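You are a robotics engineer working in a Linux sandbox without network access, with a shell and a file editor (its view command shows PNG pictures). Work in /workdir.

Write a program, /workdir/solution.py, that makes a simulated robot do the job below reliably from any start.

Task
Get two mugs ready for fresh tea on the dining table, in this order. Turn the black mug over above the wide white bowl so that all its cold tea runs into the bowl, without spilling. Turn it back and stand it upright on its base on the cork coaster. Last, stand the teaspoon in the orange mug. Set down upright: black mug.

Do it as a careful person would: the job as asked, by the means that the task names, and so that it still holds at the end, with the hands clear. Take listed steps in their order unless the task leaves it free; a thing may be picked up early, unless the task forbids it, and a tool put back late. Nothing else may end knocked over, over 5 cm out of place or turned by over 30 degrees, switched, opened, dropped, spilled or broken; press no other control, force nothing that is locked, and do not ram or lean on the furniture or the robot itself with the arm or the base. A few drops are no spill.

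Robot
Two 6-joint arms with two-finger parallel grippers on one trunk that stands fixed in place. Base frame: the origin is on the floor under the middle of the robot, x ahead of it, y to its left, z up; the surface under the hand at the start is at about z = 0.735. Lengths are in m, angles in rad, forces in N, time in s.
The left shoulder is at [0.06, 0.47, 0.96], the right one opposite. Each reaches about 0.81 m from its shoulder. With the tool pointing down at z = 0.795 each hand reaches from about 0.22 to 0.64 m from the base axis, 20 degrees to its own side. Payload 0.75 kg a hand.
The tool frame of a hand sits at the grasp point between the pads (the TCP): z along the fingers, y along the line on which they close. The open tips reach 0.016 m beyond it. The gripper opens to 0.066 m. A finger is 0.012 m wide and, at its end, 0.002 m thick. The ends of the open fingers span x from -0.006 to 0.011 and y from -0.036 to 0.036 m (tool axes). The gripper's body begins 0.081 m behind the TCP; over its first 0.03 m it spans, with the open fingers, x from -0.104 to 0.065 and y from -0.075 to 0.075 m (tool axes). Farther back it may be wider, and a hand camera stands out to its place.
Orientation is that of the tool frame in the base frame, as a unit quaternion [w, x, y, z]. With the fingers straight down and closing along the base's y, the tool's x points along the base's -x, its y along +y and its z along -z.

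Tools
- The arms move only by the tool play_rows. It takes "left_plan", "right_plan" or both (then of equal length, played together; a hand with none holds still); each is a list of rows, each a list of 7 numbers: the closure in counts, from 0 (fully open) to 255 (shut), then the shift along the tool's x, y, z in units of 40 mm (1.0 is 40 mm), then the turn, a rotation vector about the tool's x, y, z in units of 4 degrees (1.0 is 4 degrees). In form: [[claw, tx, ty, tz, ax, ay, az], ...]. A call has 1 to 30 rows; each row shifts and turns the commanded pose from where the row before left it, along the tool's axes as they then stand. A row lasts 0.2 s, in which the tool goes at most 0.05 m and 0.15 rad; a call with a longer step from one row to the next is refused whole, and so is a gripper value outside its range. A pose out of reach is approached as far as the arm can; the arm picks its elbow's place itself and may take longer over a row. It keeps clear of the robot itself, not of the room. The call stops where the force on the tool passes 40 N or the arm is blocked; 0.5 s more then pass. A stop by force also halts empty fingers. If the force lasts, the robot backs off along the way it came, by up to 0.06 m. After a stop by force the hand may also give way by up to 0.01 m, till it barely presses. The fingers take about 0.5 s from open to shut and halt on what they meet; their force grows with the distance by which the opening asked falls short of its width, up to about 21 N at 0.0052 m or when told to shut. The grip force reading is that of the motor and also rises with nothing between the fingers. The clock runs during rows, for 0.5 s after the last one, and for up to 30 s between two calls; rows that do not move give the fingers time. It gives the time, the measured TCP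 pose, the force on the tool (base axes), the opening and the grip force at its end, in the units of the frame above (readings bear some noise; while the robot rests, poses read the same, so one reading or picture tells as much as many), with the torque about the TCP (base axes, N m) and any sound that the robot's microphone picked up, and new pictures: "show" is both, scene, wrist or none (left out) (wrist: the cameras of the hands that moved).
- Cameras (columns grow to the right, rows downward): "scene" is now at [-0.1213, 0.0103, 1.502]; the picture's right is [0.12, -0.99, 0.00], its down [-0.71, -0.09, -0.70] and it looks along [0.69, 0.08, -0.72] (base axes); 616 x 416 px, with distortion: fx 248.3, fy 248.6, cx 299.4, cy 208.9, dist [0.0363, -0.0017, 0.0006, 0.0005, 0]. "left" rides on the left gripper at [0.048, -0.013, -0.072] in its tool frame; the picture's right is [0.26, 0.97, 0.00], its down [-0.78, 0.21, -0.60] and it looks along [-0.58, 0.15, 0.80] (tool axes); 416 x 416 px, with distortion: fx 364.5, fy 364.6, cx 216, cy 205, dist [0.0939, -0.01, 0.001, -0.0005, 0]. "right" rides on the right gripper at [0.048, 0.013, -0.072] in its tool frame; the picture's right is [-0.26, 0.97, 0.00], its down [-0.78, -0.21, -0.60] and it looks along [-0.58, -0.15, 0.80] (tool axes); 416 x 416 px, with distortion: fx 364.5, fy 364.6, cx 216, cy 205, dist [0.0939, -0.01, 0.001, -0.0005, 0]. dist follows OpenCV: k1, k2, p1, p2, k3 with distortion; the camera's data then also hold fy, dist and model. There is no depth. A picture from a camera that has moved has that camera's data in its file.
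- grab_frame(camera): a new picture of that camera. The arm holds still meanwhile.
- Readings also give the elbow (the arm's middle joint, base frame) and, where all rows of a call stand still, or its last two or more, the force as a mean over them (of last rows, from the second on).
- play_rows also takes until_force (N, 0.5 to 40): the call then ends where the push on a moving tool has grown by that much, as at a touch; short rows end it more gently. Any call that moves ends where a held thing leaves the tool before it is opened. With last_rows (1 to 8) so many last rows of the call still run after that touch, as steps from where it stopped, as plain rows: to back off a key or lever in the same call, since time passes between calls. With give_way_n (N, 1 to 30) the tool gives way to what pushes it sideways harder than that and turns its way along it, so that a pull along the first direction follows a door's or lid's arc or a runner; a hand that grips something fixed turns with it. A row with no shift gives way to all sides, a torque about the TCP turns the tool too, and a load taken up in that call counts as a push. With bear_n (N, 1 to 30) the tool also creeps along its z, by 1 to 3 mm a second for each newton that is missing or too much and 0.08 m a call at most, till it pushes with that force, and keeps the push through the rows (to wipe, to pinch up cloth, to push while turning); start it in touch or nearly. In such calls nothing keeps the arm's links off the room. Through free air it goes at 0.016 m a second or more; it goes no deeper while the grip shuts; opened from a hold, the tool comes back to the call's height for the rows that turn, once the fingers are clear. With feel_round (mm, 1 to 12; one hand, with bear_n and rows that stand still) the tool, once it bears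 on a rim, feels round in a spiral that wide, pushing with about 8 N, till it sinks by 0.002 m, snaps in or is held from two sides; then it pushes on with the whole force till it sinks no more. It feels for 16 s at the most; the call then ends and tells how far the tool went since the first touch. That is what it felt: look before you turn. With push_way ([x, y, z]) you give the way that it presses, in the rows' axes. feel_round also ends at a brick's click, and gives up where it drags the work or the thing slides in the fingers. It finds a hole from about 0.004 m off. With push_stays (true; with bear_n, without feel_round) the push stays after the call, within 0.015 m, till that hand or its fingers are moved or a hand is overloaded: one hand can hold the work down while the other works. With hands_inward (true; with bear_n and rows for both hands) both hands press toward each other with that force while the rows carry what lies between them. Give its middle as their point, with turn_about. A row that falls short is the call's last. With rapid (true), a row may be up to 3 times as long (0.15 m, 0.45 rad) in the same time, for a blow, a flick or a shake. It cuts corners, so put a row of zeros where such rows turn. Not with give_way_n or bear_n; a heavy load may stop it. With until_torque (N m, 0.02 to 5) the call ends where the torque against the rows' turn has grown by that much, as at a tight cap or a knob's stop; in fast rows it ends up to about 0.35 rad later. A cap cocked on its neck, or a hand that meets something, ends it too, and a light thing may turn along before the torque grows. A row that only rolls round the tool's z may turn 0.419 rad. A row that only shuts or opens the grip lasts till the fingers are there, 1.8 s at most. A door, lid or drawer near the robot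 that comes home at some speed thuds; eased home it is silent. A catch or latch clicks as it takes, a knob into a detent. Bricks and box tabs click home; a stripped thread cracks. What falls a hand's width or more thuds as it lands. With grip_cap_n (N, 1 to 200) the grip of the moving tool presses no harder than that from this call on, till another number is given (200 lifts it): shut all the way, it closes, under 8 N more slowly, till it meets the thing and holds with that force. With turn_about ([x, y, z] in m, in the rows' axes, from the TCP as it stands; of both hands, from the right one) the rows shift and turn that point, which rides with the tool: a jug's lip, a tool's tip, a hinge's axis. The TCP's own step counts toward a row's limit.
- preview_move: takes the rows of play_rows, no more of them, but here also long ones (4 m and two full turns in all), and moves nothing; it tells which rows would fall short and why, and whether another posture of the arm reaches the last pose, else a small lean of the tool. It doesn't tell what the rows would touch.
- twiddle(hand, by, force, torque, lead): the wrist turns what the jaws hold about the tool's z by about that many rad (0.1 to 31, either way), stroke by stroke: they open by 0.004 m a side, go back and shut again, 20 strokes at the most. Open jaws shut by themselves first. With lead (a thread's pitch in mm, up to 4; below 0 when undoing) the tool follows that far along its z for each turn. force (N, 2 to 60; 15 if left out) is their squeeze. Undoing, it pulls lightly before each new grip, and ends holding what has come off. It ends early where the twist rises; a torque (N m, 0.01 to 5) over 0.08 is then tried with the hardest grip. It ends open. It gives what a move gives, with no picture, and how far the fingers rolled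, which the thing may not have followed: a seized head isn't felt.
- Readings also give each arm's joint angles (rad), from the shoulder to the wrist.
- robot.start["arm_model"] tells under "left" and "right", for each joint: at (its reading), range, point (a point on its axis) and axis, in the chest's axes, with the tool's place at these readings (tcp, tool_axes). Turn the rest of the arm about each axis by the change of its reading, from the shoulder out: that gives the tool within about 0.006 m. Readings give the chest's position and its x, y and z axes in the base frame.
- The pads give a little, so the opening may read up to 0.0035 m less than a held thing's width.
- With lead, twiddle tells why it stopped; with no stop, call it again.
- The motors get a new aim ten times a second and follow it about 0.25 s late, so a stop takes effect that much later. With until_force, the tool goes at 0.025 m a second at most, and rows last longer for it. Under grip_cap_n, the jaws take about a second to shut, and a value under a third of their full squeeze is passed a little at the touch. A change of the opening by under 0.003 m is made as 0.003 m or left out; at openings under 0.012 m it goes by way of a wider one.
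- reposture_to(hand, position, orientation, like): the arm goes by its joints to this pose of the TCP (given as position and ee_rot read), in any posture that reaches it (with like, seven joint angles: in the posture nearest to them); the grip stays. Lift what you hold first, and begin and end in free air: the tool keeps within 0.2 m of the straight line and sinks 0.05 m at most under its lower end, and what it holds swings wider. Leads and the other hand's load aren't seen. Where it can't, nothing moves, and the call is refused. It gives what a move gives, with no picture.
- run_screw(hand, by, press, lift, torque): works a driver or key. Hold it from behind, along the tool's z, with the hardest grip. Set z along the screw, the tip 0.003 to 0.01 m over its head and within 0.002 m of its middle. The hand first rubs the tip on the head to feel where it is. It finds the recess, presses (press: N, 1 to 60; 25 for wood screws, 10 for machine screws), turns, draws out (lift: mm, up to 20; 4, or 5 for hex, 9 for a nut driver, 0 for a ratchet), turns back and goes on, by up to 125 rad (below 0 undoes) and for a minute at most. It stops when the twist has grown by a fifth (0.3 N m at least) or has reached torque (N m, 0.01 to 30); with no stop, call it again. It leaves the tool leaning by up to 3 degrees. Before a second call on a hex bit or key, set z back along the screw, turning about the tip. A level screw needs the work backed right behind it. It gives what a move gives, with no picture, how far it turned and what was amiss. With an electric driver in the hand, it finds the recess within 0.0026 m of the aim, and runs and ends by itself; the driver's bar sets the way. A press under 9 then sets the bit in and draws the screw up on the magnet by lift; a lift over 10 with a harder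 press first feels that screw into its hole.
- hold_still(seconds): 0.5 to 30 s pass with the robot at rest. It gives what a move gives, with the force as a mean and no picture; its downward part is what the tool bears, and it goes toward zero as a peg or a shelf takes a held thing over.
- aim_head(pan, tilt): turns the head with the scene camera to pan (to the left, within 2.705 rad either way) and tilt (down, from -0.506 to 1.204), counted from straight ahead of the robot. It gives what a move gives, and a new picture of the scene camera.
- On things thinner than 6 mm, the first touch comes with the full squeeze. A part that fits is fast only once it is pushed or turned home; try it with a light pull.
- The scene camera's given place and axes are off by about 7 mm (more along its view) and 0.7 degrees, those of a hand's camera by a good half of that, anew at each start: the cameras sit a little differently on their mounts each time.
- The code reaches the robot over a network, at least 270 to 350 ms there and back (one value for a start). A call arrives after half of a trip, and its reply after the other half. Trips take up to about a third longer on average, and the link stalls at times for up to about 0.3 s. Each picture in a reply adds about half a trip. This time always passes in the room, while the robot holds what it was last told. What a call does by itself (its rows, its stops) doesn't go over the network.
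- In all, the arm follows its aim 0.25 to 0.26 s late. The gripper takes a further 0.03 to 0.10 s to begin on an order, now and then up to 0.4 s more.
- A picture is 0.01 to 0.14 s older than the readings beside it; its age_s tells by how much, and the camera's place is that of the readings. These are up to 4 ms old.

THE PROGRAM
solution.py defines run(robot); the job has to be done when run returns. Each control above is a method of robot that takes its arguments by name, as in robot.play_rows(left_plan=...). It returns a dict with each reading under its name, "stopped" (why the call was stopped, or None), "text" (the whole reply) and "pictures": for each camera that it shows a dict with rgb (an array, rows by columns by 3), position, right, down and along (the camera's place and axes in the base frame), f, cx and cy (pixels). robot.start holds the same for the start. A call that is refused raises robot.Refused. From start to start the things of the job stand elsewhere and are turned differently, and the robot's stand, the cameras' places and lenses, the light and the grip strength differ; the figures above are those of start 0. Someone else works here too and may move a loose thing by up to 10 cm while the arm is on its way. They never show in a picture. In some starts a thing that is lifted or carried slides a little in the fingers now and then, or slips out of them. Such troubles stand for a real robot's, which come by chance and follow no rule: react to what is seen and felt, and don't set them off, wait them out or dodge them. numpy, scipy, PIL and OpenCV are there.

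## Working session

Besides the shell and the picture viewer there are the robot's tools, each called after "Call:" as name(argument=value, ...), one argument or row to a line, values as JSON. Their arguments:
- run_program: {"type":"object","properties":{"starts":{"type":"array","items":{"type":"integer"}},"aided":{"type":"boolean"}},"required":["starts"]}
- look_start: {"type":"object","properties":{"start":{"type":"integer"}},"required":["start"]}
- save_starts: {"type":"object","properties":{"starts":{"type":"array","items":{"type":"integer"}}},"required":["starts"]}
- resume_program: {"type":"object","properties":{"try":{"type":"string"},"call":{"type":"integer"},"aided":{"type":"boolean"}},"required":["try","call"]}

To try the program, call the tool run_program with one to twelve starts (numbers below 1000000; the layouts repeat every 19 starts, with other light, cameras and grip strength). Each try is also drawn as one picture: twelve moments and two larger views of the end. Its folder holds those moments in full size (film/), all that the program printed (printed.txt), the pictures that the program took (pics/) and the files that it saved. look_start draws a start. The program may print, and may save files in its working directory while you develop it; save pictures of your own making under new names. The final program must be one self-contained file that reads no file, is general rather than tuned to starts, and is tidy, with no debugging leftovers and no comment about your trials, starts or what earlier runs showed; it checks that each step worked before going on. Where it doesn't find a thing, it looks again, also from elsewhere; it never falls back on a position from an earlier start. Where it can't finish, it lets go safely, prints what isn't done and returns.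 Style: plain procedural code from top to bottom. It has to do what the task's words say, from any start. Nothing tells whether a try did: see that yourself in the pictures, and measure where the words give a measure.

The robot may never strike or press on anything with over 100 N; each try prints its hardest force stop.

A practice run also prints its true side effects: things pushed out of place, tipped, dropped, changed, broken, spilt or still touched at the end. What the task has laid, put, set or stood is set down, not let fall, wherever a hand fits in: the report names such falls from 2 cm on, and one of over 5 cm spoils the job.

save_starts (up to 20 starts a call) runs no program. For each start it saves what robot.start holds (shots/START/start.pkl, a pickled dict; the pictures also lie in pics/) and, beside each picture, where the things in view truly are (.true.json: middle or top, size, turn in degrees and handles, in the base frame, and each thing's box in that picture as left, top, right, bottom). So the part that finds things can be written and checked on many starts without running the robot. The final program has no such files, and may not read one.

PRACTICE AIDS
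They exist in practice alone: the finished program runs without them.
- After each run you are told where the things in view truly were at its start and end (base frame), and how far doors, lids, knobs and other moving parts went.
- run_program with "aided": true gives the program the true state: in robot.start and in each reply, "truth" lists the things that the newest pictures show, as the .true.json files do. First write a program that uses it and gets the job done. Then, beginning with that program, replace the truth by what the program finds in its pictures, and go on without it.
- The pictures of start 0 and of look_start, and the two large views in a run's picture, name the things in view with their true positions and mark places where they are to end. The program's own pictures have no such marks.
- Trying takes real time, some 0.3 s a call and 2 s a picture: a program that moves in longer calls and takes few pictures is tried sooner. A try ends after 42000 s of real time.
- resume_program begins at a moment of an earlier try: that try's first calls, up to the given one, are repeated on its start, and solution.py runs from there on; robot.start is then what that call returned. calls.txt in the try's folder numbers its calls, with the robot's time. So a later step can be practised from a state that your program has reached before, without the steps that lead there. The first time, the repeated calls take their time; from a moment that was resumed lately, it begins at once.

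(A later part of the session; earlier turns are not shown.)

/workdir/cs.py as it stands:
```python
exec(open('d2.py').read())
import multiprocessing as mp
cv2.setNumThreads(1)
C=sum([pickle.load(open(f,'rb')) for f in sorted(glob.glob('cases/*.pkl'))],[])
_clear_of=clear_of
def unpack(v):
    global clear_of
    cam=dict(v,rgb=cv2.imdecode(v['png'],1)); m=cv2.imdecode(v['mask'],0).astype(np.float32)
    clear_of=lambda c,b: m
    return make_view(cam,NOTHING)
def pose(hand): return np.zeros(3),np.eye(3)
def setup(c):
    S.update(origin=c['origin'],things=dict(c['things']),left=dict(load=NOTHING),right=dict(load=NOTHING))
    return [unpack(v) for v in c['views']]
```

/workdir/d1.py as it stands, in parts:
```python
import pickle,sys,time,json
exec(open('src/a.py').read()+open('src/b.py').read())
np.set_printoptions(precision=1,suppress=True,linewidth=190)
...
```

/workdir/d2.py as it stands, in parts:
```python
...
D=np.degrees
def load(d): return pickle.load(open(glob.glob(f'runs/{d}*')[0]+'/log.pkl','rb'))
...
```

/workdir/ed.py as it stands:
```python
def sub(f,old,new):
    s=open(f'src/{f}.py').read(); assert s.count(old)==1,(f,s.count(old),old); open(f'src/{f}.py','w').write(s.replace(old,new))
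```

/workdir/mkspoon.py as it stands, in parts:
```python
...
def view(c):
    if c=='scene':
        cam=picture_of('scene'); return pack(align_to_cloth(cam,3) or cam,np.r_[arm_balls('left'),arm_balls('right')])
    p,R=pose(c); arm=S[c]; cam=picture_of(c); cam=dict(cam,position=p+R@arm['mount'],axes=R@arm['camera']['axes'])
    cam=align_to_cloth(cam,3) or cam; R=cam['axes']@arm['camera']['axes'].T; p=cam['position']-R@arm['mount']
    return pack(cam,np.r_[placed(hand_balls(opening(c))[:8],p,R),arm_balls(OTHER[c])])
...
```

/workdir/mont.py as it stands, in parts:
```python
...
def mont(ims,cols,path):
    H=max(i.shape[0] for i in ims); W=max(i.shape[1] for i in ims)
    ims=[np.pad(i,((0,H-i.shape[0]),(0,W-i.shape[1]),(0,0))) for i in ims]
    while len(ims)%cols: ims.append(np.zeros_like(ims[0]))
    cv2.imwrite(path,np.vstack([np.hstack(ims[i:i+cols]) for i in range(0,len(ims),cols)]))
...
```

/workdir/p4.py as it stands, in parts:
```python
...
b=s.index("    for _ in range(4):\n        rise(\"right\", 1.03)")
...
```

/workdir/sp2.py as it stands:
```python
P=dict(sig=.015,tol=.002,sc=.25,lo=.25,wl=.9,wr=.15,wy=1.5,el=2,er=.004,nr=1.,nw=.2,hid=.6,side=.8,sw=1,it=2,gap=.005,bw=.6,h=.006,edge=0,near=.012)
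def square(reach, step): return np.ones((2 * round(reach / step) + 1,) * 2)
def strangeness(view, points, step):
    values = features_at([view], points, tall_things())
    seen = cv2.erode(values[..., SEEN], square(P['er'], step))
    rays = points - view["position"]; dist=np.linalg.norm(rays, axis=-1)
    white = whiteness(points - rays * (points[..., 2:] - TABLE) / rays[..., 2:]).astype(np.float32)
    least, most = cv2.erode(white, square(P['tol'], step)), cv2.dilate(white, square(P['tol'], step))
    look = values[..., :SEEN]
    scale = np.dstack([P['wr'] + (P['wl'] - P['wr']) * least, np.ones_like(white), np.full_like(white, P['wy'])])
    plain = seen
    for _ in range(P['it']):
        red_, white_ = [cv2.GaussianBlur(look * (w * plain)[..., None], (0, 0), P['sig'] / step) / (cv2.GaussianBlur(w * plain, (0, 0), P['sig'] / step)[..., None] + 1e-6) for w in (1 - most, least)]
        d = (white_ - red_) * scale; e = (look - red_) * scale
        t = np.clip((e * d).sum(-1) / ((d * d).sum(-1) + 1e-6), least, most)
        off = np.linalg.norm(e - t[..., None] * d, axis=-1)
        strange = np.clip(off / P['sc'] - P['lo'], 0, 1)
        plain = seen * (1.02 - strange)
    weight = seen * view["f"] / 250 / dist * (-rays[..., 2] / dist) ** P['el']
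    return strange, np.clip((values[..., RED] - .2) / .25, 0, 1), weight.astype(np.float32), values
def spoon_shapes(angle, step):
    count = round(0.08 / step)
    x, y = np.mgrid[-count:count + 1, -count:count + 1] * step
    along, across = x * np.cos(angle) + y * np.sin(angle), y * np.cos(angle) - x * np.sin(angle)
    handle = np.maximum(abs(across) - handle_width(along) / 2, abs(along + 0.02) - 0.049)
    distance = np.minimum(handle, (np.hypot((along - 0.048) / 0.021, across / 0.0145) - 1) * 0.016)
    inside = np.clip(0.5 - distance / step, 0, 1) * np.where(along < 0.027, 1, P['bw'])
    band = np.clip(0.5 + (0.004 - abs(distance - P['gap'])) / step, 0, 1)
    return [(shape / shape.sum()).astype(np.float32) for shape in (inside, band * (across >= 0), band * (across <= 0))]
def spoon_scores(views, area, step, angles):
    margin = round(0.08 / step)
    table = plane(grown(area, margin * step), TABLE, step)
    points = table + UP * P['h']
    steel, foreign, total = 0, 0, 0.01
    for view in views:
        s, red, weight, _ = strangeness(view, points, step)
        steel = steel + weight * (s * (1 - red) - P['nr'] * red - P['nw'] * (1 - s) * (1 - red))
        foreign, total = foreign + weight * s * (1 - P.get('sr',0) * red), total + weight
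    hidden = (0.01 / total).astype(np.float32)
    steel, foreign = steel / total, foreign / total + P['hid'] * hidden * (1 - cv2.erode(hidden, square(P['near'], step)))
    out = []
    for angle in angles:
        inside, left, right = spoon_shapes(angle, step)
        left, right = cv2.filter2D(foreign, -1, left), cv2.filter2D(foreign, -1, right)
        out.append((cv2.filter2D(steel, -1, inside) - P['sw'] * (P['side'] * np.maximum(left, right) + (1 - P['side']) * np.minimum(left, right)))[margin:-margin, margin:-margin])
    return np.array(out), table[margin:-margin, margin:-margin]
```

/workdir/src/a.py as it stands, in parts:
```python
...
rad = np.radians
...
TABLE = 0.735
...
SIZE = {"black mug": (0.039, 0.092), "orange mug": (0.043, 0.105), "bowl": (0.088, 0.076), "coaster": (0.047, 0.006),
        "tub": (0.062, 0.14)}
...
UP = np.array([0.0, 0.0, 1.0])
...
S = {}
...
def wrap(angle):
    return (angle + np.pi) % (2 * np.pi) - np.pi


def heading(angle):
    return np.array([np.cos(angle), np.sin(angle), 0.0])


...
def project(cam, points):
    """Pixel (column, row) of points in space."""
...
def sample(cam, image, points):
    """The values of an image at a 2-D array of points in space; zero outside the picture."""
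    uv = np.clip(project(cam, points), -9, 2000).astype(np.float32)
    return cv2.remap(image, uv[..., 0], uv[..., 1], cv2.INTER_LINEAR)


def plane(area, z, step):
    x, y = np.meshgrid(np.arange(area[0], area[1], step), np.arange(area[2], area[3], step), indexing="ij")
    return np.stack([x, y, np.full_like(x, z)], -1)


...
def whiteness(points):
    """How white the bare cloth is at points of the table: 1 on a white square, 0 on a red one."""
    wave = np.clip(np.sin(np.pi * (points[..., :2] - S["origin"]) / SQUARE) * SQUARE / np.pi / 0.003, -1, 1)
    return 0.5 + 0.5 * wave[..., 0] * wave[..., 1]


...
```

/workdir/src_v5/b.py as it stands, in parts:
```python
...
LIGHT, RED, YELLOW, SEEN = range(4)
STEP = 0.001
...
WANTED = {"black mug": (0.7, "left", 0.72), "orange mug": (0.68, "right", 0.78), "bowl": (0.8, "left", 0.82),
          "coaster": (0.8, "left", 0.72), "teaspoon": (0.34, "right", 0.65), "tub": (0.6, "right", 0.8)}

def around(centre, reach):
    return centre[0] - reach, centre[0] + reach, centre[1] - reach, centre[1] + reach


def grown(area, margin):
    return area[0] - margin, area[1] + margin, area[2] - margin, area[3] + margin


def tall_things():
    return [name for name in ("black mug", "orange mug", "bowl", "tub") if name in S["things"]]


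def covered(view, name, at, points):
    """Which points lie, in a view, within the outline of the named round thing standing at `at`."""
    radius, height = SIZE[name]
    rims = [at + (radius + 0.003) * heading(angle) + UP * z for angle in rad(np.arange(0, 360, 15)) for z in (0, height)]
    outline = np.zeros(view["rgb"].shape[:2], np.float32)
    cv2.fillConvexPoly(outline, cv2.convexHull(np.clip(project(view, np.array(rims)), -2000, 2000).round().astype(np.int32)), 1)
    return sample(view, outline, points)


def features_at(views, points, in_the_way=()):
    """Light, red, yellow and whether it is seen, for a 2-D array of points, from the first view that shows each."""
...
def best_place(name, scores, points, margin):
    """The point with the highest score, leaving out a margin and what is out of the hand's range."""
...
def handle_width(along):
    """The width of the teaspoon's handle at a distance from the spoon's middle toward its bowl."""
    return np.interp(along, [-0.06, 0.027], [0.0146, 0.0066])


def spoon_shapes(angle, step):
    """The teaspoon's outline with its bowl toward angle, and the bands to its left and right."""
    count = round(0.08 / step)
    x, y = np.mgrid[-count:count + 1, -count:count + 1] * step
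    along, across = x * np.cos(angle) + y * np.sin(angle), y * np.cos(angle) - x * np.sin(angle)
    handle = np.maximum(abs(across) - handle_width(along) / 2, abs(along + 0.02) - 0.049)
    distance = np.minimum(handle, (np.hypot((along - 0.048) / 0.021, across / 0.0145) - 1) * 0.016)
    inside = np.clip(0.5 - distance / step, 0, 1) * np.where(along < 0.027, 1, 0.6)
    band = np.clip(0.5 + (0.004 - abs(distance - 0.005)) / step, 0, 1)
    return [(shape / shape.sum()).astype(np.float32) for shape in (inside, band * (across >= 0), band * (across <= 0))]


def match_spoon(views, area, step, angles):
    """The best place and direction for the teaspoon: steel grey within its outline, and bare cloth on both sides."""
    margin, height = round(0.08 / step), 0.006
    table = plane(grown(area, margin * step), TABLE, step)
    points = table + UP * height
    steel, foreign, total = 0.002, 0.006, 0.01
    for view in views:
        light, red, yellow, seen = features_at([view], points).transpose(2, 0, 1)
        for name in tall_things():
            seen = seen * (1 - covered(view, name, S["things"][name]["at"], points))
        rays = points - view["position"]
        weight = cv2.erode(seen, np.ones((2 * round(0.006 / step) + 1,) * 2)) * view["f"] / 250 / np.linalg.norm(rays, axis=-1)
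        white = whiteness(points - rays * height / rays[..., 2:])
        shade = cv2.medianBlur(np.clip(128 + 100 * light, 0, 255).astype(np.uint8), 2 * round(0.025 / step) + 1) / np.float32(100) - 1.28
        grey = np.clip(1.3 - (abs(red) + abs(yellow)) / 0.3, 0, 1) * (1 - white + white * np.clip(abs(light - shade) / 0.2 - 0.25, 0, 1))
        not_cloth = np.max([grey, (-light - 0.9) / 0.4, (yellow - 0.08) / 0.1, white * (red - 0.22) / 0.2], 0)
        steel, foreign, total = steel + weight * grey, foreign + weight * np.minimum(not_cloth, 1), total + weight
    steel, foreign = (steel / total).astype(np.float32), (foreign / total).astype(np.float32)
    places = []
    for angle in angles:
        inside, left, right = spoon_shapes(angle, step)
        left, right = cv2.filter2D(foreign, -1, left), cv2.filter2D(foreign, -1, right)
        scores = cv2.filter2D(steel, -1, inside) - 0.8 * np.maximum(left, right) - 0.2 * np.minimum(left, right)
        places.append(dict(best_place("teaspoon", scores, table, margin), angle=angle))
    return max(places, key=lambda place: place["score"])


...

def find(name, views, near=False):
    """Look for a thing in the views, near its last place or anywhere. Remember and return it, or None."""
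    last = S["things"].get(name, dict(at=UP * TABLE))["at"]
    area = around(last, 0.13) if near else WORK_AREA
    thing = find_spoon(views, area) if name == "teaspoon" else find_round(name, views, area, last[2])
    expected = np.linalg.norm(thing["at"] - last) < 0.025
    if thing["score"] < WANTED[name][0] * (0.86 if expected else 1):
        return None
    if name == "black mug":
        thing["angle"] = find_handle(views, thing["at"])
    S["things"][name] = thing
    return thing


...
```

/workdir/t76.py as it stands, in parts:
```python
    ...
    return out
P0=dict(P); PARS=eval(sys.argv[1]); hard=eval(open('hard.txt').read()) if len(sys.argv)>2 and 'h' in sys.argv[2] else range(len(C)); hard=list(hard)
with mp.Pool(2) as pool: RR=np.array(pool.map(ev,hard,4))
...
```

View /workdir/v/m.png

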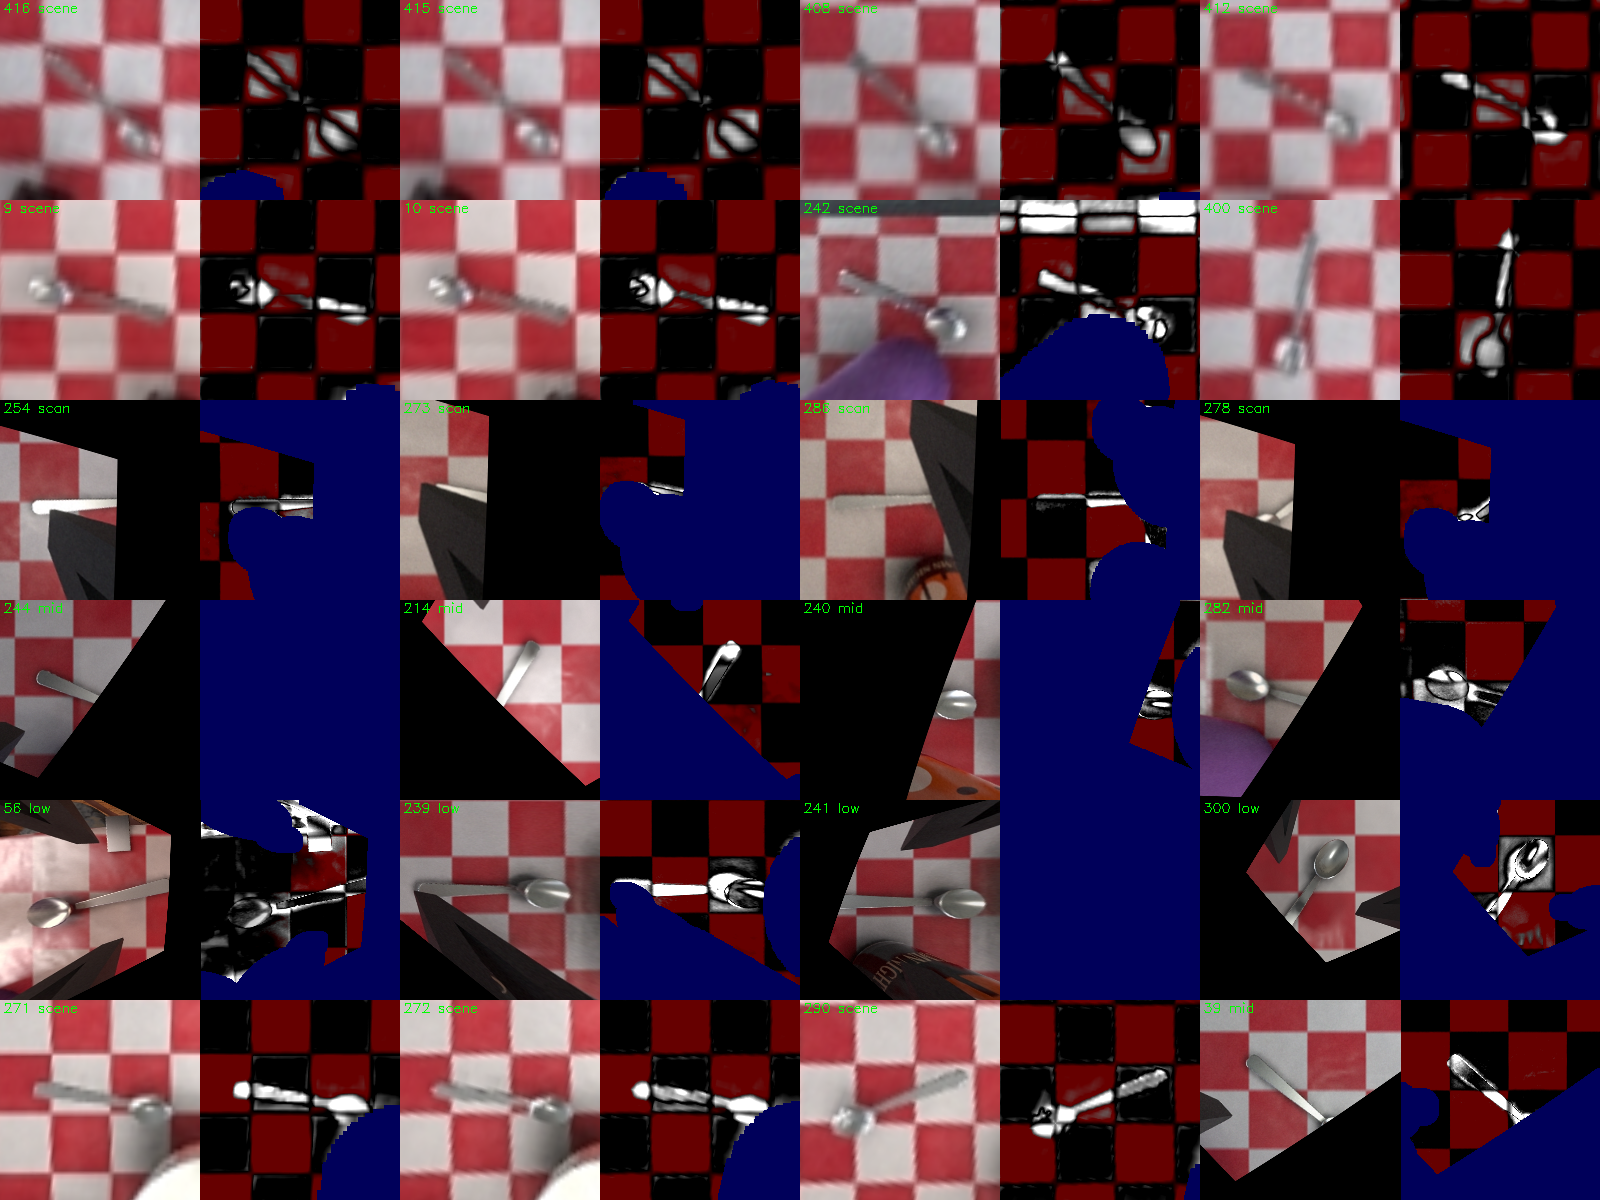

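```bash
cd /workdir; python - <<'E'
from ed import sub
sub('b','''    radius, height = SIZE[name]
    rims = [at + (radius + 0.003) * heading(angle) + UP * z for angle in rad(np.arange(0, 360, 15)) for z in (0, height)]
    outline = np.zeros(view["rgb"].shape[:2], np.float32)
    cv2.fillConvexPoly(outline, cv2.convexHull(np.clip(project(view, np.array(rims)), -2000, 2000).round().astype(np.int32)), 1)
    return sample(view, outline, points)
''','''    radius, height = SIZE[name]
    x, y, z = at - view["position"]
    dx, dy, dz = np.moveaxis(points - view["position"], -1, 0)
    nearest = np.clip((x * dx + y * dy) / (dx * dx + dy * dy + 1e-9), np.maximum((z + height) / dz, 0), z / dz)
    return np.hypot(nearest * dx - x, nearest * dy - y) < radius + 0.003
''')
s=open('sp2.py').read()
s=s.replace("for w in (1 - most, least)]","for w in ((1 - most) * np.exp(P['rw'] * np.minimum(look[..., RED], .8)), least)]")
s=s.replace("    weight = seen * view[","    if P['cl']: strange = cv2.morphologyEx(strange * (seen > .5), cv2.MORPH_CLOSE, square(P['cl'], step))\n    light, red, yellow = look.transpose(2, 0, 1)\n    values = np.clip(np.max([(-light - P['dk']) / 0.4, (yellow - 0.08) / 0.1, least * (red - 0.22) / 0.2, (-yellow - P['pu']) / .15], 0), 0, 1)\n    weight = seen * view[")
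s=s.replace("np.clip((values[..., RED] - .2) / .25, 0, 1), weight","np.clip((red - P['r0']) / P['r1'], 0, 1), weight")
s=s.replace("s, red, weight, _ =","s, red, weight, bad =").replace("weight * s * (1 - P.get('sr',0) * red)","weight * np.maximum(s * (1 - P.get('sr',0) * red), bad * P['bad'])")
s=s.replace("P=dict(","P=dict(rw=6,cl=0,dk=.9,pu=.2,bad=1,r0=.2,r1=.25,")
open('sp2.py','w').write(s)
import pickle,numpy as np
h,R=pickle.load(open('rr.pkl','rb')); R=R[:,0]
hard=sorted(set(np.argsort(R[:,0])[:60])|set(np.argsort(R[:,2])[:40])|set(np.argsort(-R[:,1])[:40:3])|set(range(121,136))|set(range(0,len(R),12)))
hard=[int(j) for j in hard if j not in(8,273,278)]; print(len(hard)); open('hard.txt','w').write(str(hard))
E
time python t76.py "[{},dict(cl=.006),dict(sig=.025),dict(sr=1),dict(r0=.3),dict(sw=.6),dict(sc=.18),dict(gap=.007)]" h
```

```text
115
{}
  scene 41 true [0.14 0.22 0.31 0.42] false [0.   0.06 0.11] margin [0.02 0.03 0.13] along [-2.  2.  7.] across [2.]
  scan  17 true [-0.05 -0.03  0.18  0.27] false [0.07 0.13 0.16] margin [-0.12 -0.08  0.02] along [-2.  2. 12.] across [5.]
  mid   16 true [0.09 0.24 0.32 0.41] false [-0.09  0.    0.01] margin [-0.01  0.01  0.05] along [-2.  3.  4.] across [2.]
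  low   41 true [-0.02  0.07  0.17  0.25] false [-0.01  0.03  0.04] margin [-0.01  0.02  0.05] along [-4.  2. 12.] across [8.]
{'cl': 0.006}
  scene 41 true [0.23 0.28 0.42 0.5 ] false [0.   0.05 0.15] margin [-0.01  0.05  0.14] along [-2.  3.  5.] across [2.]
  scan  17 true [0.02 0.05 0.19 0.39] false [0.08 0.14 0.14] margin [-0.1  -0.06  0.02] along [-2.  2. 12.] across [5.]
  mid   16 true [0.23 0.38 0.46 0.62] false [-0.1   0.01  0.04] margin [0.01 0.06 0.1 ] along [-2.  3.  4.] across [3.]
  low   41 true [0.05 0.14 0.24 0.44] false [-0.01  0.    0.01] margin [0.02 0.04 0.08] along [-2.  2. 12.] across [5.]
{'sig': 0.025}
  scene 41 true [0.23 0.25 0.38 0.49] false [0.02 0.1  0.13] margin [-0.    0.07  0.14] along [-2.  2.  7.] across [2.]
  scan  17 true [-0.    0.    0.18  0.31] false [0.11 0.14 0.14] margin [-0.06 -0.06  0.03] along [-2.  2. 10.] across [5.]
  mid   16 true [0.14 0.29 0.37 0.46] false [-0.09  0.02  0.05] margin [-0.01  0.03  0.06] along [-2.  3.  4.] across [2.]
  low   41 true [0.02 0.09 0.2  0.29] false [-0.    0.02  0.04] margin [-0.02  0.03  0.06] along [-4.  2. 12.] across [7.]
{'sr': 1}
  scene 41 true [0.14 0.22 0.31 0.42] false [0.   0.06 0.11] margin [0.02 0.03 0.13] along [-2.  2.  7.] across [2.]
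  scan  17 true [-0.05 -0.03  0.18  0.27] false [0.07 0.13 0.16] margin [-0.12 -0.08  0.02] along [-2.  2. 12.] across [5.]
  mid   16 true [0.09 0.24 0.32 0.41] false [-0.09  0.    0.01] margin [-0.01  0.01  0.05] along [-2.  3.  4.] across [2.]
  low   41 true [-0.02  0.07  0.17  0.25] false [-0.01  0.03  0.04] margin [-0.01  0.02  0.05] along [-4.  2. 12.] across [8.]
{'r0': 0.3}
  scene 41 true [0.26 0.35 0.37 0.47] false [0.   0.09 0.19] margin [0.02 0.04 0.11] along [-2.  2.  7.] across [2.]
  scan  17 true [-0.05 -0.03  0.18  0.27] false [0.08 0.15 0.17] margin [-0.12 -0.09  0.03] along [-1.  2. 12.] across [6.]
  mid   16 true [0.09 0.24 0.32 0.44] false [-0.08  0.01  0.02] margin [-0.01  0.01  0.06] along [-2.  2.  6.] across [2.]
  low   41 true [-0.    0.07  0.17  0.27] false [0.   0.03 0.06] margin [-0.03  0.01  0.04] along [-3.  2. 12.] across [8.]
{'sw': 0.6}
  scene 41 true [0.17 0.25 0.36 0.47] false [0.13 0.25 0.28] margin [0.02 0.03 0.1 ] along [-2.  3.  5.] across [2.]
  scan  17 true [0.03 0.03 0.22 0.32] false [0.24 0.34 0.34] margin [-0.07 -0.06  0.02] along [-2.  2. 10.] across [5.]
  mid   16 true [0.17 0.29 0.37 0.47] false [-0.03  0.17  0.28] margin [-0.    0.01  0.05] along [-2.  3.  4.] across [2.]
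  low   41 true [0.09 0.13 0.26 0.31] false [0.04 0.21 0.25] margin [0.01 0.01 0.04] along [-4.  2. 11.] across [8.]
{'sc': 0.18}
  scene 41 true [0.29 0.32 0.44 0.52] false [0.03 0.14 0.16] margin [0.04 0.07 0.14] along [-2.  2.  7.] across [2.]
  scan  17 true [0.04 0.05 0.2  0.36] false [0.12 0.17 0.18] margin [-0.07 -0.04  0.05] along [-2.  2. 10.] across [5.]
  mid   16 true [0.17 0.34 0.4  0.48] false [-0.09  0.02  0.03] margin [-0.03  0.01  0.07] along [-2.  3.  4.] across [2.]
  low   41 true [-0.    0.08  0.2   0.35] false [0.   0.03 0.04] margin [-0.03  0.01  0.07] along [-2.  3. 12.] across [9.]
{'gap': 0.007}
  scene 41 true [0.17 0.27 0.35 0.46] false [0.   0.07 0.14] margin [0.02 0.03 0.12] along [-2.  2.  5.] across [2.]
  scan  17 true [-0.05 -0.01  0.19  0.29] false [0.1  0.17 0.22] margin [-0.09 -0.06  0.01] along [0. 2. 7.] across [5.]
  mid   16 true [0.12 0.28 0.36 0.46] false [-0.08  0.03  0.03] margin [0.   0.01 0.07] along [-2.  3.  4.] across [2.]
  low   41 true [0.02 0.09 0.21 0.3 ] false [0.   0.03 0.05] margin [-0.01  0.01  0.04] along [-5.  2. 11.] across [8.]
real	5m12.971s
user	10m10.314s
sys	0m4.819s
```

```bash
cd /workdir; sed -i 's/cl=0,/cl=.006,/; s/sig=.015/sig=.025/; s/sc=.25/sc=.2/; s/r0=.2,/r0=.27,/; s/gap=.005/gap=.006/' sp2.py; time python t76.py "[{},dict(sw=1.3),dict(it=1),dict(el=0),dict(el=4),dict(nw=.4),dict(nw=0),dict(bw=1),dict(hid=0),dict(h=.008),dict(wr=.9),dict(sig=.035)]" h
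```

```text
{}
  scene 41 true [0.45 0.49 0.55 0.64] false [0.1  0.17 0.19] margin [0.02 0.08 0.14] along [-2.  2.  6.] across [2.]
  scan  17 true [0.14 0.18 0.2  0.46] false [0.16 0.19 0.21] margin [0.01 0.02 0.04] along [-2.  2. 10.] across [5.]
  mid   16 true [0.34 0.45 0.59 0.68] false [-0.07  0.04  0.17] margin [0.01 0.09 0.12] along [-1.  3.  4.] across [3.]
  low   41 true [0.11 0.13 0.26 0.52] false [0.   0.07 0.08] margin [0.02 0.05 0.07] along [-2.  3.  8.] across [5.]
{'sw': 1.3}
  scene 41 true [0.37 0.4  0.47 0.58] false [0.   0.02 0.03] margin [0.02 0.09 0.16] along [-2.  2.  6.] across [2.]
  scan  17 true [0.09 0.12 0.16 0.41] false [0.   0.07 0.08] margin [-0.    0.01  0.04] along [-2.  2. 10.] across [5.]
  mid   16 true [0.27 0.37 0.5  0.62] false [-0.1  0.   0. ] margin [0.   0.09 0.13] along [-1.  3.  4.] across [3.]
  low   41 true [0.03 0.05 0.17 0.39] false [-0.06  0.    0.  ] margin [0.02 0.04 0.07] along [-2.  3.  8.] across [5.]
{'it': 1}
  scene 41 true [0.4  0.44 0.48 0.58] false [0.13 0.15 0.21] margin [-0.    0.06  0.13] along [-2.  3.  6.] across [3.]
  scan  17 true [0.13 0.16 0.19 0.45] false [0.16 0.18 0.19] margin [-0.    0.    0.02] along [ 0.  2. 10.] across [5.]
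  mid   16 true [0.35 0.39 0.56 0.61] false [-0.07  0.07  0.16] margin [0.03 0.06 0.1 ] along [-2.  3.  4.] across [3.]
  low   41 true [0.12 0.14 0.2  0.47] false [0.   0.06 0.12] margin [0.01 0.03 0.06] along [-2.  3.  9.] across [5.]
{'el': 0}
  scene 41 true [0.46 0.5  0.56 0.65] false [0.11 0.17 0.2 ] margin [0.02 0.08 0.15] along [-2.  2.  6.] across [2.]
  scan  17 true [0.14 0.18 0.2  0.46] false [0.17 0.2  0.21] margin [0.01 0.02 0.04] along [-2.  2. 10.] across [5.]
  mid   16 true [0.35 0.45 0.59 0.69] false [-0.07  0.05  0.17] margin [0.01 0.08 0.13] along [-1.  3.  6.] across [3.]
  low   41 true [0.11 0.13 0.26 0.5 ] false [0.   0.1  0.22] margin [-0.    0.04  0.05] along [-3.  3. 12.] across [6.]
{'el': 4}
  scene 41 true [0.44 0.47 0.53 0.63] false [0.09 0.16 0.18] margin [0.02 0.07 0.14] along [-2.  2.  6.] across [2.]
  scan  17 true [0.13 0.18 0.2  0.46] false [0.15 0.19 0.2 ] margin [0.   0.02 0.04] along [-2.  2. 10.] across [5.]
  mid   16 true [0.34 0.45 0.58 0.67] false [-0.07  0.04  0.17] margin [0.01 0.09 0.12] along [-1.  3.  4.] across [3.]
  low   41 true [0.12 0.14 0.26 0.54] false [0.   0.04 0.07] margin [-0.01  0.05  0.06] along [-2.  3.  6.] across [5.]
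{'nw': 0.4}
  scene 41 true [0.43 0.47 0.53 0.62] false [0.09 0.14 0.16] margin [0.02 0.08 0.15] along [-2.  2.  6.] across [2.]
  scan  17 true [0.13 0.14 0.19 0.41] false [0.15 0.18 0.18] margin [-0.01  0.    0.04] along [-2.  2. 10.] across [5.]
  mid   16 true [0.28 0.41 0.58 0.67] false [-0.11  0.04  0.16] margin [0.01 0.1  0.13] along [-1.  3.  4.] across [3.]
  low   41 true [0.09 0.12 0.25 0.51] false [-0.02  0.04  0.07] margin [0.01 0.05 0.09] along [-2.  3.  8.] across [5.]
{'nw': 0}
  scene 41 true [0.48 0.5  0.57 0.66] false [0.14 0.19 0.22] margin [0.01 0.07 0.13] along [-2.  2.  7.] across [2.]
  scan  17 true [0.14 0.18 0.22 0.52] false [0.17 0.21 0.24] margin [0.01 0.03 0.05] along [-2.  2. 10.] across [5.]
  mid   16 true [0.4  0.49 0.6  0.69] false [0.02 0.11 0.18] margin [-0.    0.08  0.11] along [-2.  3.  6.] across [3.]
  low   41 true [0.14 0.14 0.27 0.53] false [0.02 0.09 0.13] margin [0.01 0.03 0.05] along [-2.  3. 10.] across [4.]
{'bw': 1}
  scene 41 true [0.47 0.5  0.55 0.64] false [0.12 0.17 0.18] margin [0.03 0.09 0.18] along [-2.  2.  5.] across [2.]
  scan  17 true [0.08 0.11 0.18 0.52] false [0.17 0.21 0.21] margin [-0.01 -0.    0.01] along [-4.  2. 10.] across [5.]
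  mid   16 true [0.33 0.46 0.58 0.69] false [-0.03  0.08  0.16] margin [0.01 0.11 0.15] along [-2.  2.  4.] across [3.]
  low   41 true [0.05 0.07 0.32 0.52] false [0.   0.1  0.11] margin [-0.05 -0.03  0.08] along [-2.  2.  9.] across [4.]
{'hid': 0}
  scene 41 true [0.47 0.5  0.59 0.67] false [0.13 0.17 0.27] margin [0.02 0.08 0.15] along [-2.  2.  6.] across [2.]
  scan  17 true [0.28 0.28 0.32 0.54] false [0.21 0.28 0.31] margin [0.03 0.03 0.06] along [-3.  2.  8.] across [2.]
  mid   16 true [0.44 0.56 0.63 0.71] false [0.03 0.13 0.18] margin [0.02 0.09 0.13] along [-1.  3.  4.] across [3.]
  low   41 true [0.19 0.25 0.36 0.54] false [0.04 0.15 0.26] margin [0.03 0.04 0.09] along [-2.  3.  7.] across [8.]
{'h': 0.008}
  scene 41 true [0.45 0.49 0.54 0.64] false [0.1  0.14 0.19] margin [0.01 0.06 0.15] along [-1.  2.  7.] across [3.]
  scan  17 true [0.13 0.16 0.19 0.47] false [0.16 0.19 0.21] margin [-0.    0.    0.04] along [-3.  2.  8.] across [5.]
  mid   16 true [0.34 0.43 0.56 0.66] false [-0.06  0.04  0.18] margin [-0.    0.07  0.12] along [-0.  2.  6.] across [3.]
  low   41 true [0.12 0.13 0.25 0.51] false [-0.01  0.07  0.09] margin [0.03 0.05 0.07] along [-2.  2.  7.] across [5.]
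{'wr': 0.9}
  scene 41 true [0.38 0.4  0.46 0.51] false [0.09 0.13 0.22] margin [0.05 0.05 0.09] along [-2.  2.  7.] across [3.]
  scan  17 true [0.08 0.11 0.17 0.35] false [0.13 0.17 0.17] margin [-0.    0.02  0.05] along [-2.  1.  8.] across [5.]
  mid   16 true [0.3  0.38 0.46 0.56] false [-0.08  0.04  0.15] margin [0.01 0.06 0.09] along [-2.  2.  5.] across [2.]
  low   41 true [0.07 0.1  0.18 0.43] false [0.   0.07 0.1 ] margin [-0.01  0.04  0.06] along [-3.  3.  9.] across [5.]
{'sig': 0.035}
  scene 41 true [0.45 0.49 0.55 0.63] false [0.14 0.17 0.21] margin [0.02 0.07 0.14] along [-2.  2.  6.] across [2.]
  scan  17 true [0.14 0.18 0.21 0.47] false [0.14 0.18 0.18] margin [0.   0.02 0.05] along [-4.  2. 10.] across [6.]
  mid   16 true [0.35 0.44 0.57 0.66] false [-0.05  0.04  0.18] margin [0.02 0.07 0.12] along [-2.  3.  4.] across [2.]
  low   41 true [0.1  0.13 0.23 0.5 ] false [0.   0.1  0.16] margin [-0.03  0.01  0.06] along [-2.  3.  9.] across [6.]
real	7m17.080s
user	14m15.199s
sys	0m5.676s
```

```bash
cd /workdir; sed -i 's/hid=.6/hid=0/; s/sw=1,/sw=1.3,/; s/h=.006/h=.007/; s/nw=.2/nw=.3/; s/el=2/el=3/' sp2.py; sed -i "s/foreign \/ total + P\['hid'\] \* hidden \* (1 - cv2.erode(hidden, square(P\['near'\], step)))/foreign \/ total + P['hid'] * hidden/" sp2.py;  time python t76.py "[{},dict(hid=.05),dict(sw=1.6),dict(side=1),dict(side=.6,sw=1.5),dict(cl=.004),dict(cl=.008),dict(bw=.8),dict(pu=9)]" h
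```

```text
{}
  scene 41 true [0.38 0.42 0.53 0.6 ] false [0.06 0.11 0.15] margin [0.02 0.11 0.17] along [-2.  2.  6.] across [3.]
  scan  17 true [0.23 0.26 0.31 0.51] false [0.15 0.28 0.31] margin [0.01 0.03 0.08] along [-3.  2.  8.] across [3.]
  mid   16 true [0.37 0.49 0.54 0.64] false [-0.    0.06  0.08] margin [0.02 0.1  0.15] along [-0.  3.  6.] across [3.]
  low   41 true [0.1  0.2  0.29 0.46] false [0.02 0.14 0.23] margin [0.01 0.05 0.09] along [-2.  2.  7.] across [8.]
{'hid': 0.05}
  scene 41 true [0.38 0.42 0.52 0.59] false [0.02 0.09 0.13] margin [0.02 0.11 0.17] along [-2.  2.  6.] across [3.]
  scan  17 true [0.21 0.23 0.27 0.48] false [0.12 0.22 0.24] margin [0.02 0.03 0.07] along [-3.  2.  8.] across [3.]
  mid   16 true [0.36 0.48 0.53 0.64] false [-0.05  0.02  0.03] margin [0.02 0.1  0.15] along [-0.  3.  6.] across [3.]
  low   41 true [0.09 0.17 0.27 0.46] false [-0.04  0.09  0.2 ] margin [0.01 0.05 0.1 ] along [-2.  2.  6.] across [8.]
{'sw': 1.6}
  scene 41 true [0.31 0.34 0.46 0.54] false [0.03 0.08 0.13] margin [0.03 0.12 0.18] along [-2.  2.  6.] across [3.]
  scan  17 true [0.22 0.25 0.29 0.48] false [0.15 0.28 0.3 ] margin [0.   0.03 0.09] along [-3.  2.  8.] across [3.]
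  mid   16 true [0.33 0.42 0.48 0.58] false [-0.    0.03  0.06] margin [0.02 0.11 0.16] along [-0.  3.  6.] across [3.]
  low   41 true [-0.    0.17  0.22  0.36] false [0.01 0.12 0.22] margin [-0.01  0.07  0.1 ] along [-2.  2.  7.] across [8.]
{'side': 1}
  scene 41 true [0.38 0.42 0.52 0.6 ] false [0.06 0.1  0.15] margin [0.03 0.1  0.17] along [-2.  2.  6.] across [3.]
  scan  17 true [0.22 0.26 0.29 0.51] false [0.15 0.28 0.31] margin [-0.    0.02  0.08] along [-3.  2.  8.] across [3.]
  mid   16 true [0.36 0.46 0.53 0.64] false [-0.    0.06  0.08] margin [0.01 0.1  0.14] along [-0.  3.  6.] across [3.]
  low   41 true [0.09 0.19 0.27 0.42] false [0.01 0.13 0.22] margin [0.01 0.05 0.09] along [-2.  2.  7.] across [8.]
{'side': 0.6, 'sw': 1.5}
  scene 41 true [0.34 0.37 0.48 0.58] false [0.05 0.13 0.15] margin [0.03 0.08 0.16] along [-2.  2.  6.] across [3.]
  scan  17 true [0.24 0.27 0.31 0.49] false [0.17 0.28 0.3 ] margin [0.01 0.03 0.08] along [-2.  2.  8.] across [3.]
  mid   16 true [0.35 0.46 0.51 0.61] false [-0.    0.05  0.07] margin [0.02 0.1  0.15] along [-1.  3.  6.] across [3.]
  low   41 true [0.03 0.2  0.27 0.43] false [0.02 0.14 0.23] margin [-0.02  0.06  0.1 ] along [-2.  2.  6.] across [6.]
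{'cl': 0.004}
  scene 41 true [0.35 0.43 0.53 0.62] false [0.06 0.13 0.19] margin [0.04 0.11 0.18] along [-2.  2.  6.] across [3.]
  scan  17 true [0.23 0.26 0.31 0.46] false [0.16 0.28 0.31] margin [0.01 0.03 0.08] along [-3.  2.  8.] across [3.]
  mid   16 true [0.38 0.47 0.54 0.63] false [-0.    0.06  0.08] margin [0.03 0.08 0.14] along [-0.  3.  6.] across [3.]
  low   41 true [0.08 0.23 0.28 0.46] false [0.02 0.11 0.23] margin [-0.01  0.05  0.11] along [-2.  2.  6.] across [6.]
{'cl': 0.008}
  scene 41 true [0.36 0.4  0.5  0.58] false [0.04 0.08 0.15] margin [0.02 0.1  0.16] along [-2.  2.  6.] across [3.]
  scan  17 true [0.24 0.26 0.3  0.5 ] false [0.15 0.28 0.31] margin [0.01 0.03 0.08] along [-3.  2.  8.] across [3.]
  mid   16 true [0.35 0.45 0.52 0.6 ] false [-0.    0.07  0.09] margin [0.03 0.08 0.14] along [-0.  3.  6.] across [3.]
  low   41 true [0.09 0.19 0.27 0.44] false [0.02 0.13 0.23] margin [0.02 0.05 0.1 ] along [-2.  2.  6.] across [6.]
{'bw': 0.8}
  scene 41 true [0.39 0.44 0.53 0.61] false [0.08 0.14 0.16] margin [0.02 0.12 0.19] along [-2.  2.  6.] across [3.]
  scan  17 true [0.2  0.23 0.29 0.48] false [0.18 0.25 0.27] margin [0.01 0.03 0.09] along [-3.  2.  8.] across [3.]
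  mid   16 true [0.36 0.48 0.54 0.65] false [-0.    0.08  0.09] margin [0.02 0.12 0.17] along [-1.  3.  6.] across [3.]
  low   41 true [0.12 0.17 0.32 0.47] false [0.01 0.11 0.2 ] margin [0.01 0.02 0.1 ] along [-2.  2.  6.] across [8.]
{'pu': 9}
  scene 41 true [0.38 0.42 0.53 0.6 ] false [0.06 0.11 0.15] margin [0.02 0.11 0.17] along [-2.  2.  6.] across [3.]
  scan  17 true [0.23 0.26 0.31 0.51] false [0.15 0.28 0.31] margin [0.01 0.03 0.08] along [-3.  2.  8.] across [3.]
  mid   16 true [0.37 0.49 0.54 0.64] false [-0.    0.06  0.08] margin [0.02 0.1  0.15] along [-0.  3.  6.] across [3.]
  low   41 true [0.1  0.2  0.29 0.46] false [0.02 0.14 0.23] margin [0.01 0.05 0.09] along [-2.  2.  7.] across [8.]
real	5m22.224s
user	10m30.386s
sys	0m4.860s
```

```bash
cd /workdir; cp -r src src_v6; python - <<'E'
from ed import sub
s=open('src/b.py').read()
a=s.index('def match_spoon'); b=s.index('def find(name')
s=s[:a]+'''def square(reach, step):
    return np.ones((2 * round(reach / step) + 1,) * 2)


def unlike_cloth(values, white, step):
    """How much each point differs from the squares of its colour around it, from 0 to 1. Shadows on red count little."""
    look, seen = values[..., :SEEN], values[..., SEEN]
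    least, most = cv2.erode(white, square(0.002, step)), cv2.dilate(white, square(0.002, step))
    scale = np.dstack([0.15 + 0.75 * least, np.ones_like(white), np.full_like(white, 1.5)])
    unlike = 0
    for _ in range(2):
        means = []
        for weight in ((1 - most) * np.exp(6 * np.minimum(look[..., RED], 0.8)), least):
            sums = cv2.GaussianBlur(np.dstack([look, np.ones_like(white)]) * (weight * seen * (1.02 - unlike))[..., None], (0, 0), 0.025 / step)
            means.append(sums[..., :SEEN] / (sums[..., SEEN:] + 1e-6))
        from_red, to_white = (look - means[0]) * scale, (means[1] - means[0]) * scale
        blend = np.clip((from_red * to_white).sum(-1) / ((to_white ** 2).sum(-1) + 1e-6), least, most)
        unlike = np.clip(np.linalg.norm(from_red - blend[..., None] * to_white, axis=-1) / 0.2 - 0.25, 0, 1)
    return cv2.morphologyEx(unlike * (seen > 0.5), cv2.MORPH_CLOSE, square(0.006, step))


def match_spoon(views, area, step, angles):
    """The best place and direction for the teaspoon: neither cloth nor red within its outline, and bare cloth on both sides."""
    margin, height = round(0.08 / step), 0.007
    table = plane(grown(area, margin * step), TABLE, step)
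    points = table + UP * height
    steel, foreign, total = 0, 0.0005, 0.01
    for view in views:
        values = features_at([view], points, tall_things())
        values[..., SEEN] = cv2.erode(values[..., SEEN], square(0.004, step))
        light, red, yellow, seen = values.transpose(2, 0, 1)
        rays = (points - view["position"]).astype(np.float32)
        distance = np.linalg.norm(rays, axis=-1)
        weight = seen * view["f"] / 250 / distance * (-rays[..., 2] / distance) ** 3
        white = whiteness(points - rays * height / rays[..., 2:]).astype(np.float32)
        unlike, redness = unlike_cloth(values, white, step), np.clip((red - 0.27) / 0.25, 0, 1)
        not_cloth = np.max([unlike, (-light - 0.9) / 0.4, (yellow - 0.08) / 0.1, cv2.erode(white, square(0.002, step)) * (red - 0.22) / 0.2], 0)
        steel = steel + weight * ((1 - redness) * (1.3 * unlike - 0.3) - redness)
        foreign, total = foreign + weight * np.minimum(not_cloth, 1), total + weight
    steel, foreign = (steel / total).astype(np.float32), (foreign / total).astype(np.float32)
    places = []
    for angle in angles:
        inside, left, right = spoon_shapes(angle, step)
        beside = np.maximum(cv2.filter2D(foreign, -1, left), cv2.filter2D(foreign, -1, right))
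        places.append(dict(best_place("teaspoon", cv2.filter2D(steel, -1, inside) - 1.3 * beside, table, margin), angle=angle))
    return max(places, key=lambda place: place["score"])


def find_spoon(views, area):
    """The teaspoon's best place. Where it was last seen, a glimpse of it is enough."""
    guesses = [(match_spoon(views, area, 0.002, rad(np.arange(0, 360, 6))), 0)]
    if "teaspoon" in S["things"]:
        guesses.append((S["things"]["teaspoon"], 0.15))
    places = []
    for guess, trust in guesses:
        place = match_spoon(views, around(guess["at"], 0.012), STEP, guess["angle"] + rad(np.arange(-6, 6.1)))
        places.append(dict(place, score=place["score"] + trust))
    return max(places, key=lambda place: place["score"])


'''+s[b:]
s=s.replace('np.where(along < 0.027, 1, 0.6)','np.where(along < 0.027, 1, 0.7)').replace('abs(distance - 0.005)','abs(distance - 0.006)').replace('"teaspoon": (0.34,','"teaspoon": (0.28,')
open('src/b.py','w').write(s)
E
cat > t73.py <<'E'
exec(open('cs.py').read())
def ev(j):
    c=C[j]; views=setup(c); near=c['kind'] in('low','mid'); out=[]; rng=np.random.default_rng(j); t0=time.time()
    for mode in ('same','moved'):
        S['things'].pop('teaspoon',None)
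        if mode=='same' and near: S['things']['teaspoon']=dict(at=np.r_[c['at']+rng.normal(size=2)*.002,TABLE],angle=c['angle']+rng.normal()*.03)
        if mode=='moved': S['things']['teaspoon']=dict(at=np.r_[c['at'],TABLE]+heading(rng.uniform(0,6.3))*rng.uniform(.04,.1),angle=c['angle']+rng.normal()*.15)
        t=find('teaspoon',views,near)
        if not t: out.append((0,99,0,0)); continue
        d=t['at'][:2]-c['at']; u=heading(c['angle'])[:2]
        out.append((t['score'],(d@u)*1e3,(d[1]*u[0]-d[0]*u[1])*1e3,D(wrap(t['angle']-c['angle']))))
    return np.c_[out,[(time.time()-t0)/2]*2]
with mp.Pool(2) as pool: RR=np.array(pool.map(ev,range(len(C)),4))
for m,mode in enumerate(('same','moved')):
  for k in('scene','scan','mid','low'):
    J=np.array([j for j,c in enumerate(C) if c['kind']==k]); a=RR[J,m]; found=a[:,0]>0; ok=found&(np.hypot(a[:,1],a[:,2])<14)&(abs(a[:,3])<12)
    print(mode,k,len(J),'good',ok.sum(),'none',J[~found],'wrong',J[found&~ok],'score%',np.percentile(a[ok,0],[0,5,50])*100,'along',np.percentile(a[ok,1],[0,2,50,98,100]),'across',np.percentile(abs(a[ok,2]),[90,100]),'ang',np.percentile(abs(a[ok,3]),[90,100]),'t %.1f'%a[:,4].mean())
E
time python t73.py
```

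```text
same scene 149 good 149 none [] wrong [] score% [39.  51.7 66.7] along [-2.5 -1.7  2.   6.1  6.6] across [2.2 3.7] ang [3. 3.] t 1.7
same scan 29 good 22 none [254 264 273 278 286 316 401] wrong [] score% [40.7 47.2 70.4] along [-3.7 -3.1  2.   8.3 11.5] across [2.  2.6] ang [2. 3.] t 1.6
same mid 122 good 122 none [] wrong [] score% [55.9 72.2 87.1] along [-2.7 -1.5  1.9  5.1  5.5] across [2.  3.8] ang [2.2 3.1] t 0.8
same low 119 good 117 none [239] wrong [387] score% [30.9 42.2 75.1] along [-4.3 -2.2  1.5  5.5  5.9] across [2.8 7. ] ang [2.6 8.6] t 0.8
moved scene 149 good 149 none [] wrong [] score% [39.  51.7 66.7] along [-2.5 -1.7  2.   6.1  6.6] across [2.2 3.7] ang [3. 3.] t 1.7
moved scan 29 good 22 none [254 264 273 278 286 316 401] wrong [] score% [40.7 47.2 70.4] along [-3.7 -3.1  2.   8.3 11.5] across [2.  2.6] ang [2. 3.] t 1.6
moved mid 122 good 122 none [] wrong [] score% [41.3 56.5 72.3] along [-3.7 -1.3  1.9  5.8  6.3] across [2.  4.1] ang [2. 3.] t 0.8
moved low 119 good 111 none [135 186 203 215 232 239 380 387] wrong [] score% [30.2 38.1 60.2] along [-4.2 -3.5  1.5  5.6  6.7] across [2.6 3.4] ang [2. 4.] t 0.8
real	8m8.249s
user	15m57.371s
sys	0m9.161s
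```

```bash
cd /workdir; grep -n "def unlike_cloth\|def find_spoon\|covered(" src/b.py; cat > t77.py <<'E'
exec(open('cs.py').read())
ims=[]
def draw(im,v,at,ang,col):
    a=np.r_[np.linspace(-.069,.027,8)]; w=handle_width(a)/2; t=np.linspace(0,2*np.pi,20)
    for al,ac in((np.r_[a,a[::-1]],np.r_[w,-w[::-1]]),(.048+.021*np.cos(t),.0145*np.sin(t))):
        P=np.r_[at[:2],TABLE+.006]+al[:,None]*heading(ang)+ac[:,None]*heading(ang+np.pi/2)
        cv2.polylines(im,[np.clip(project(v,P),-999,999).round().astype(np.int32)],True,col,1)
for j in eval(sys.argv[1]):
    c=C[j]; views=setup(c); rng=np.random.default_rng(j)
    S['things']['teaspoon']=dict(at=np.r_[c['at']+rng.normal(size=2)*.002,TABLE],angle=c['angle']+rng.normal()*.03)
    t=find_spoon(views,around(c['at'],.13)); d=t['at'][:2]-c['at']; u=heading(c['angle'])[:2]
    print(j,t['score'],(d@u)*1e3,(d[1]*u[0]-d[0]*u[1])*1e3,D(wrap(t['angle']-c['angle'])))
    v=views[0]; im=v['rgb'][...,::-1].copy(); draw(im,v,c['at'],c['angle'],(0,255,0)); draw(im,v,t['at'],t['angle'],(255,255,0)); ims.append(im)
mont(ims,3,'v/m.png')
E
python t77.py "[387,239,380]"
```

```text
41:def covered(view, name, at, points):
56:            shown *= 1 - covered(view, name, S["things"][name]["at"], points)[..., None]
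101:        counts = values[..., SEEN] * (1 - covered(view, "black mug", at, points))
128:def unlike_cloth(values, white, step):
172:def find_spoon(views, area):
387 0.28516734 -12.831394188006364 6.044681104308558 6.6391458515888315
239 0.22184587 5.34200911022916 2.555364498923504 -2.7835795139291744
380 0.32435825 2.003747565449702 -0.033621802258339904 -3.583612852949973
```

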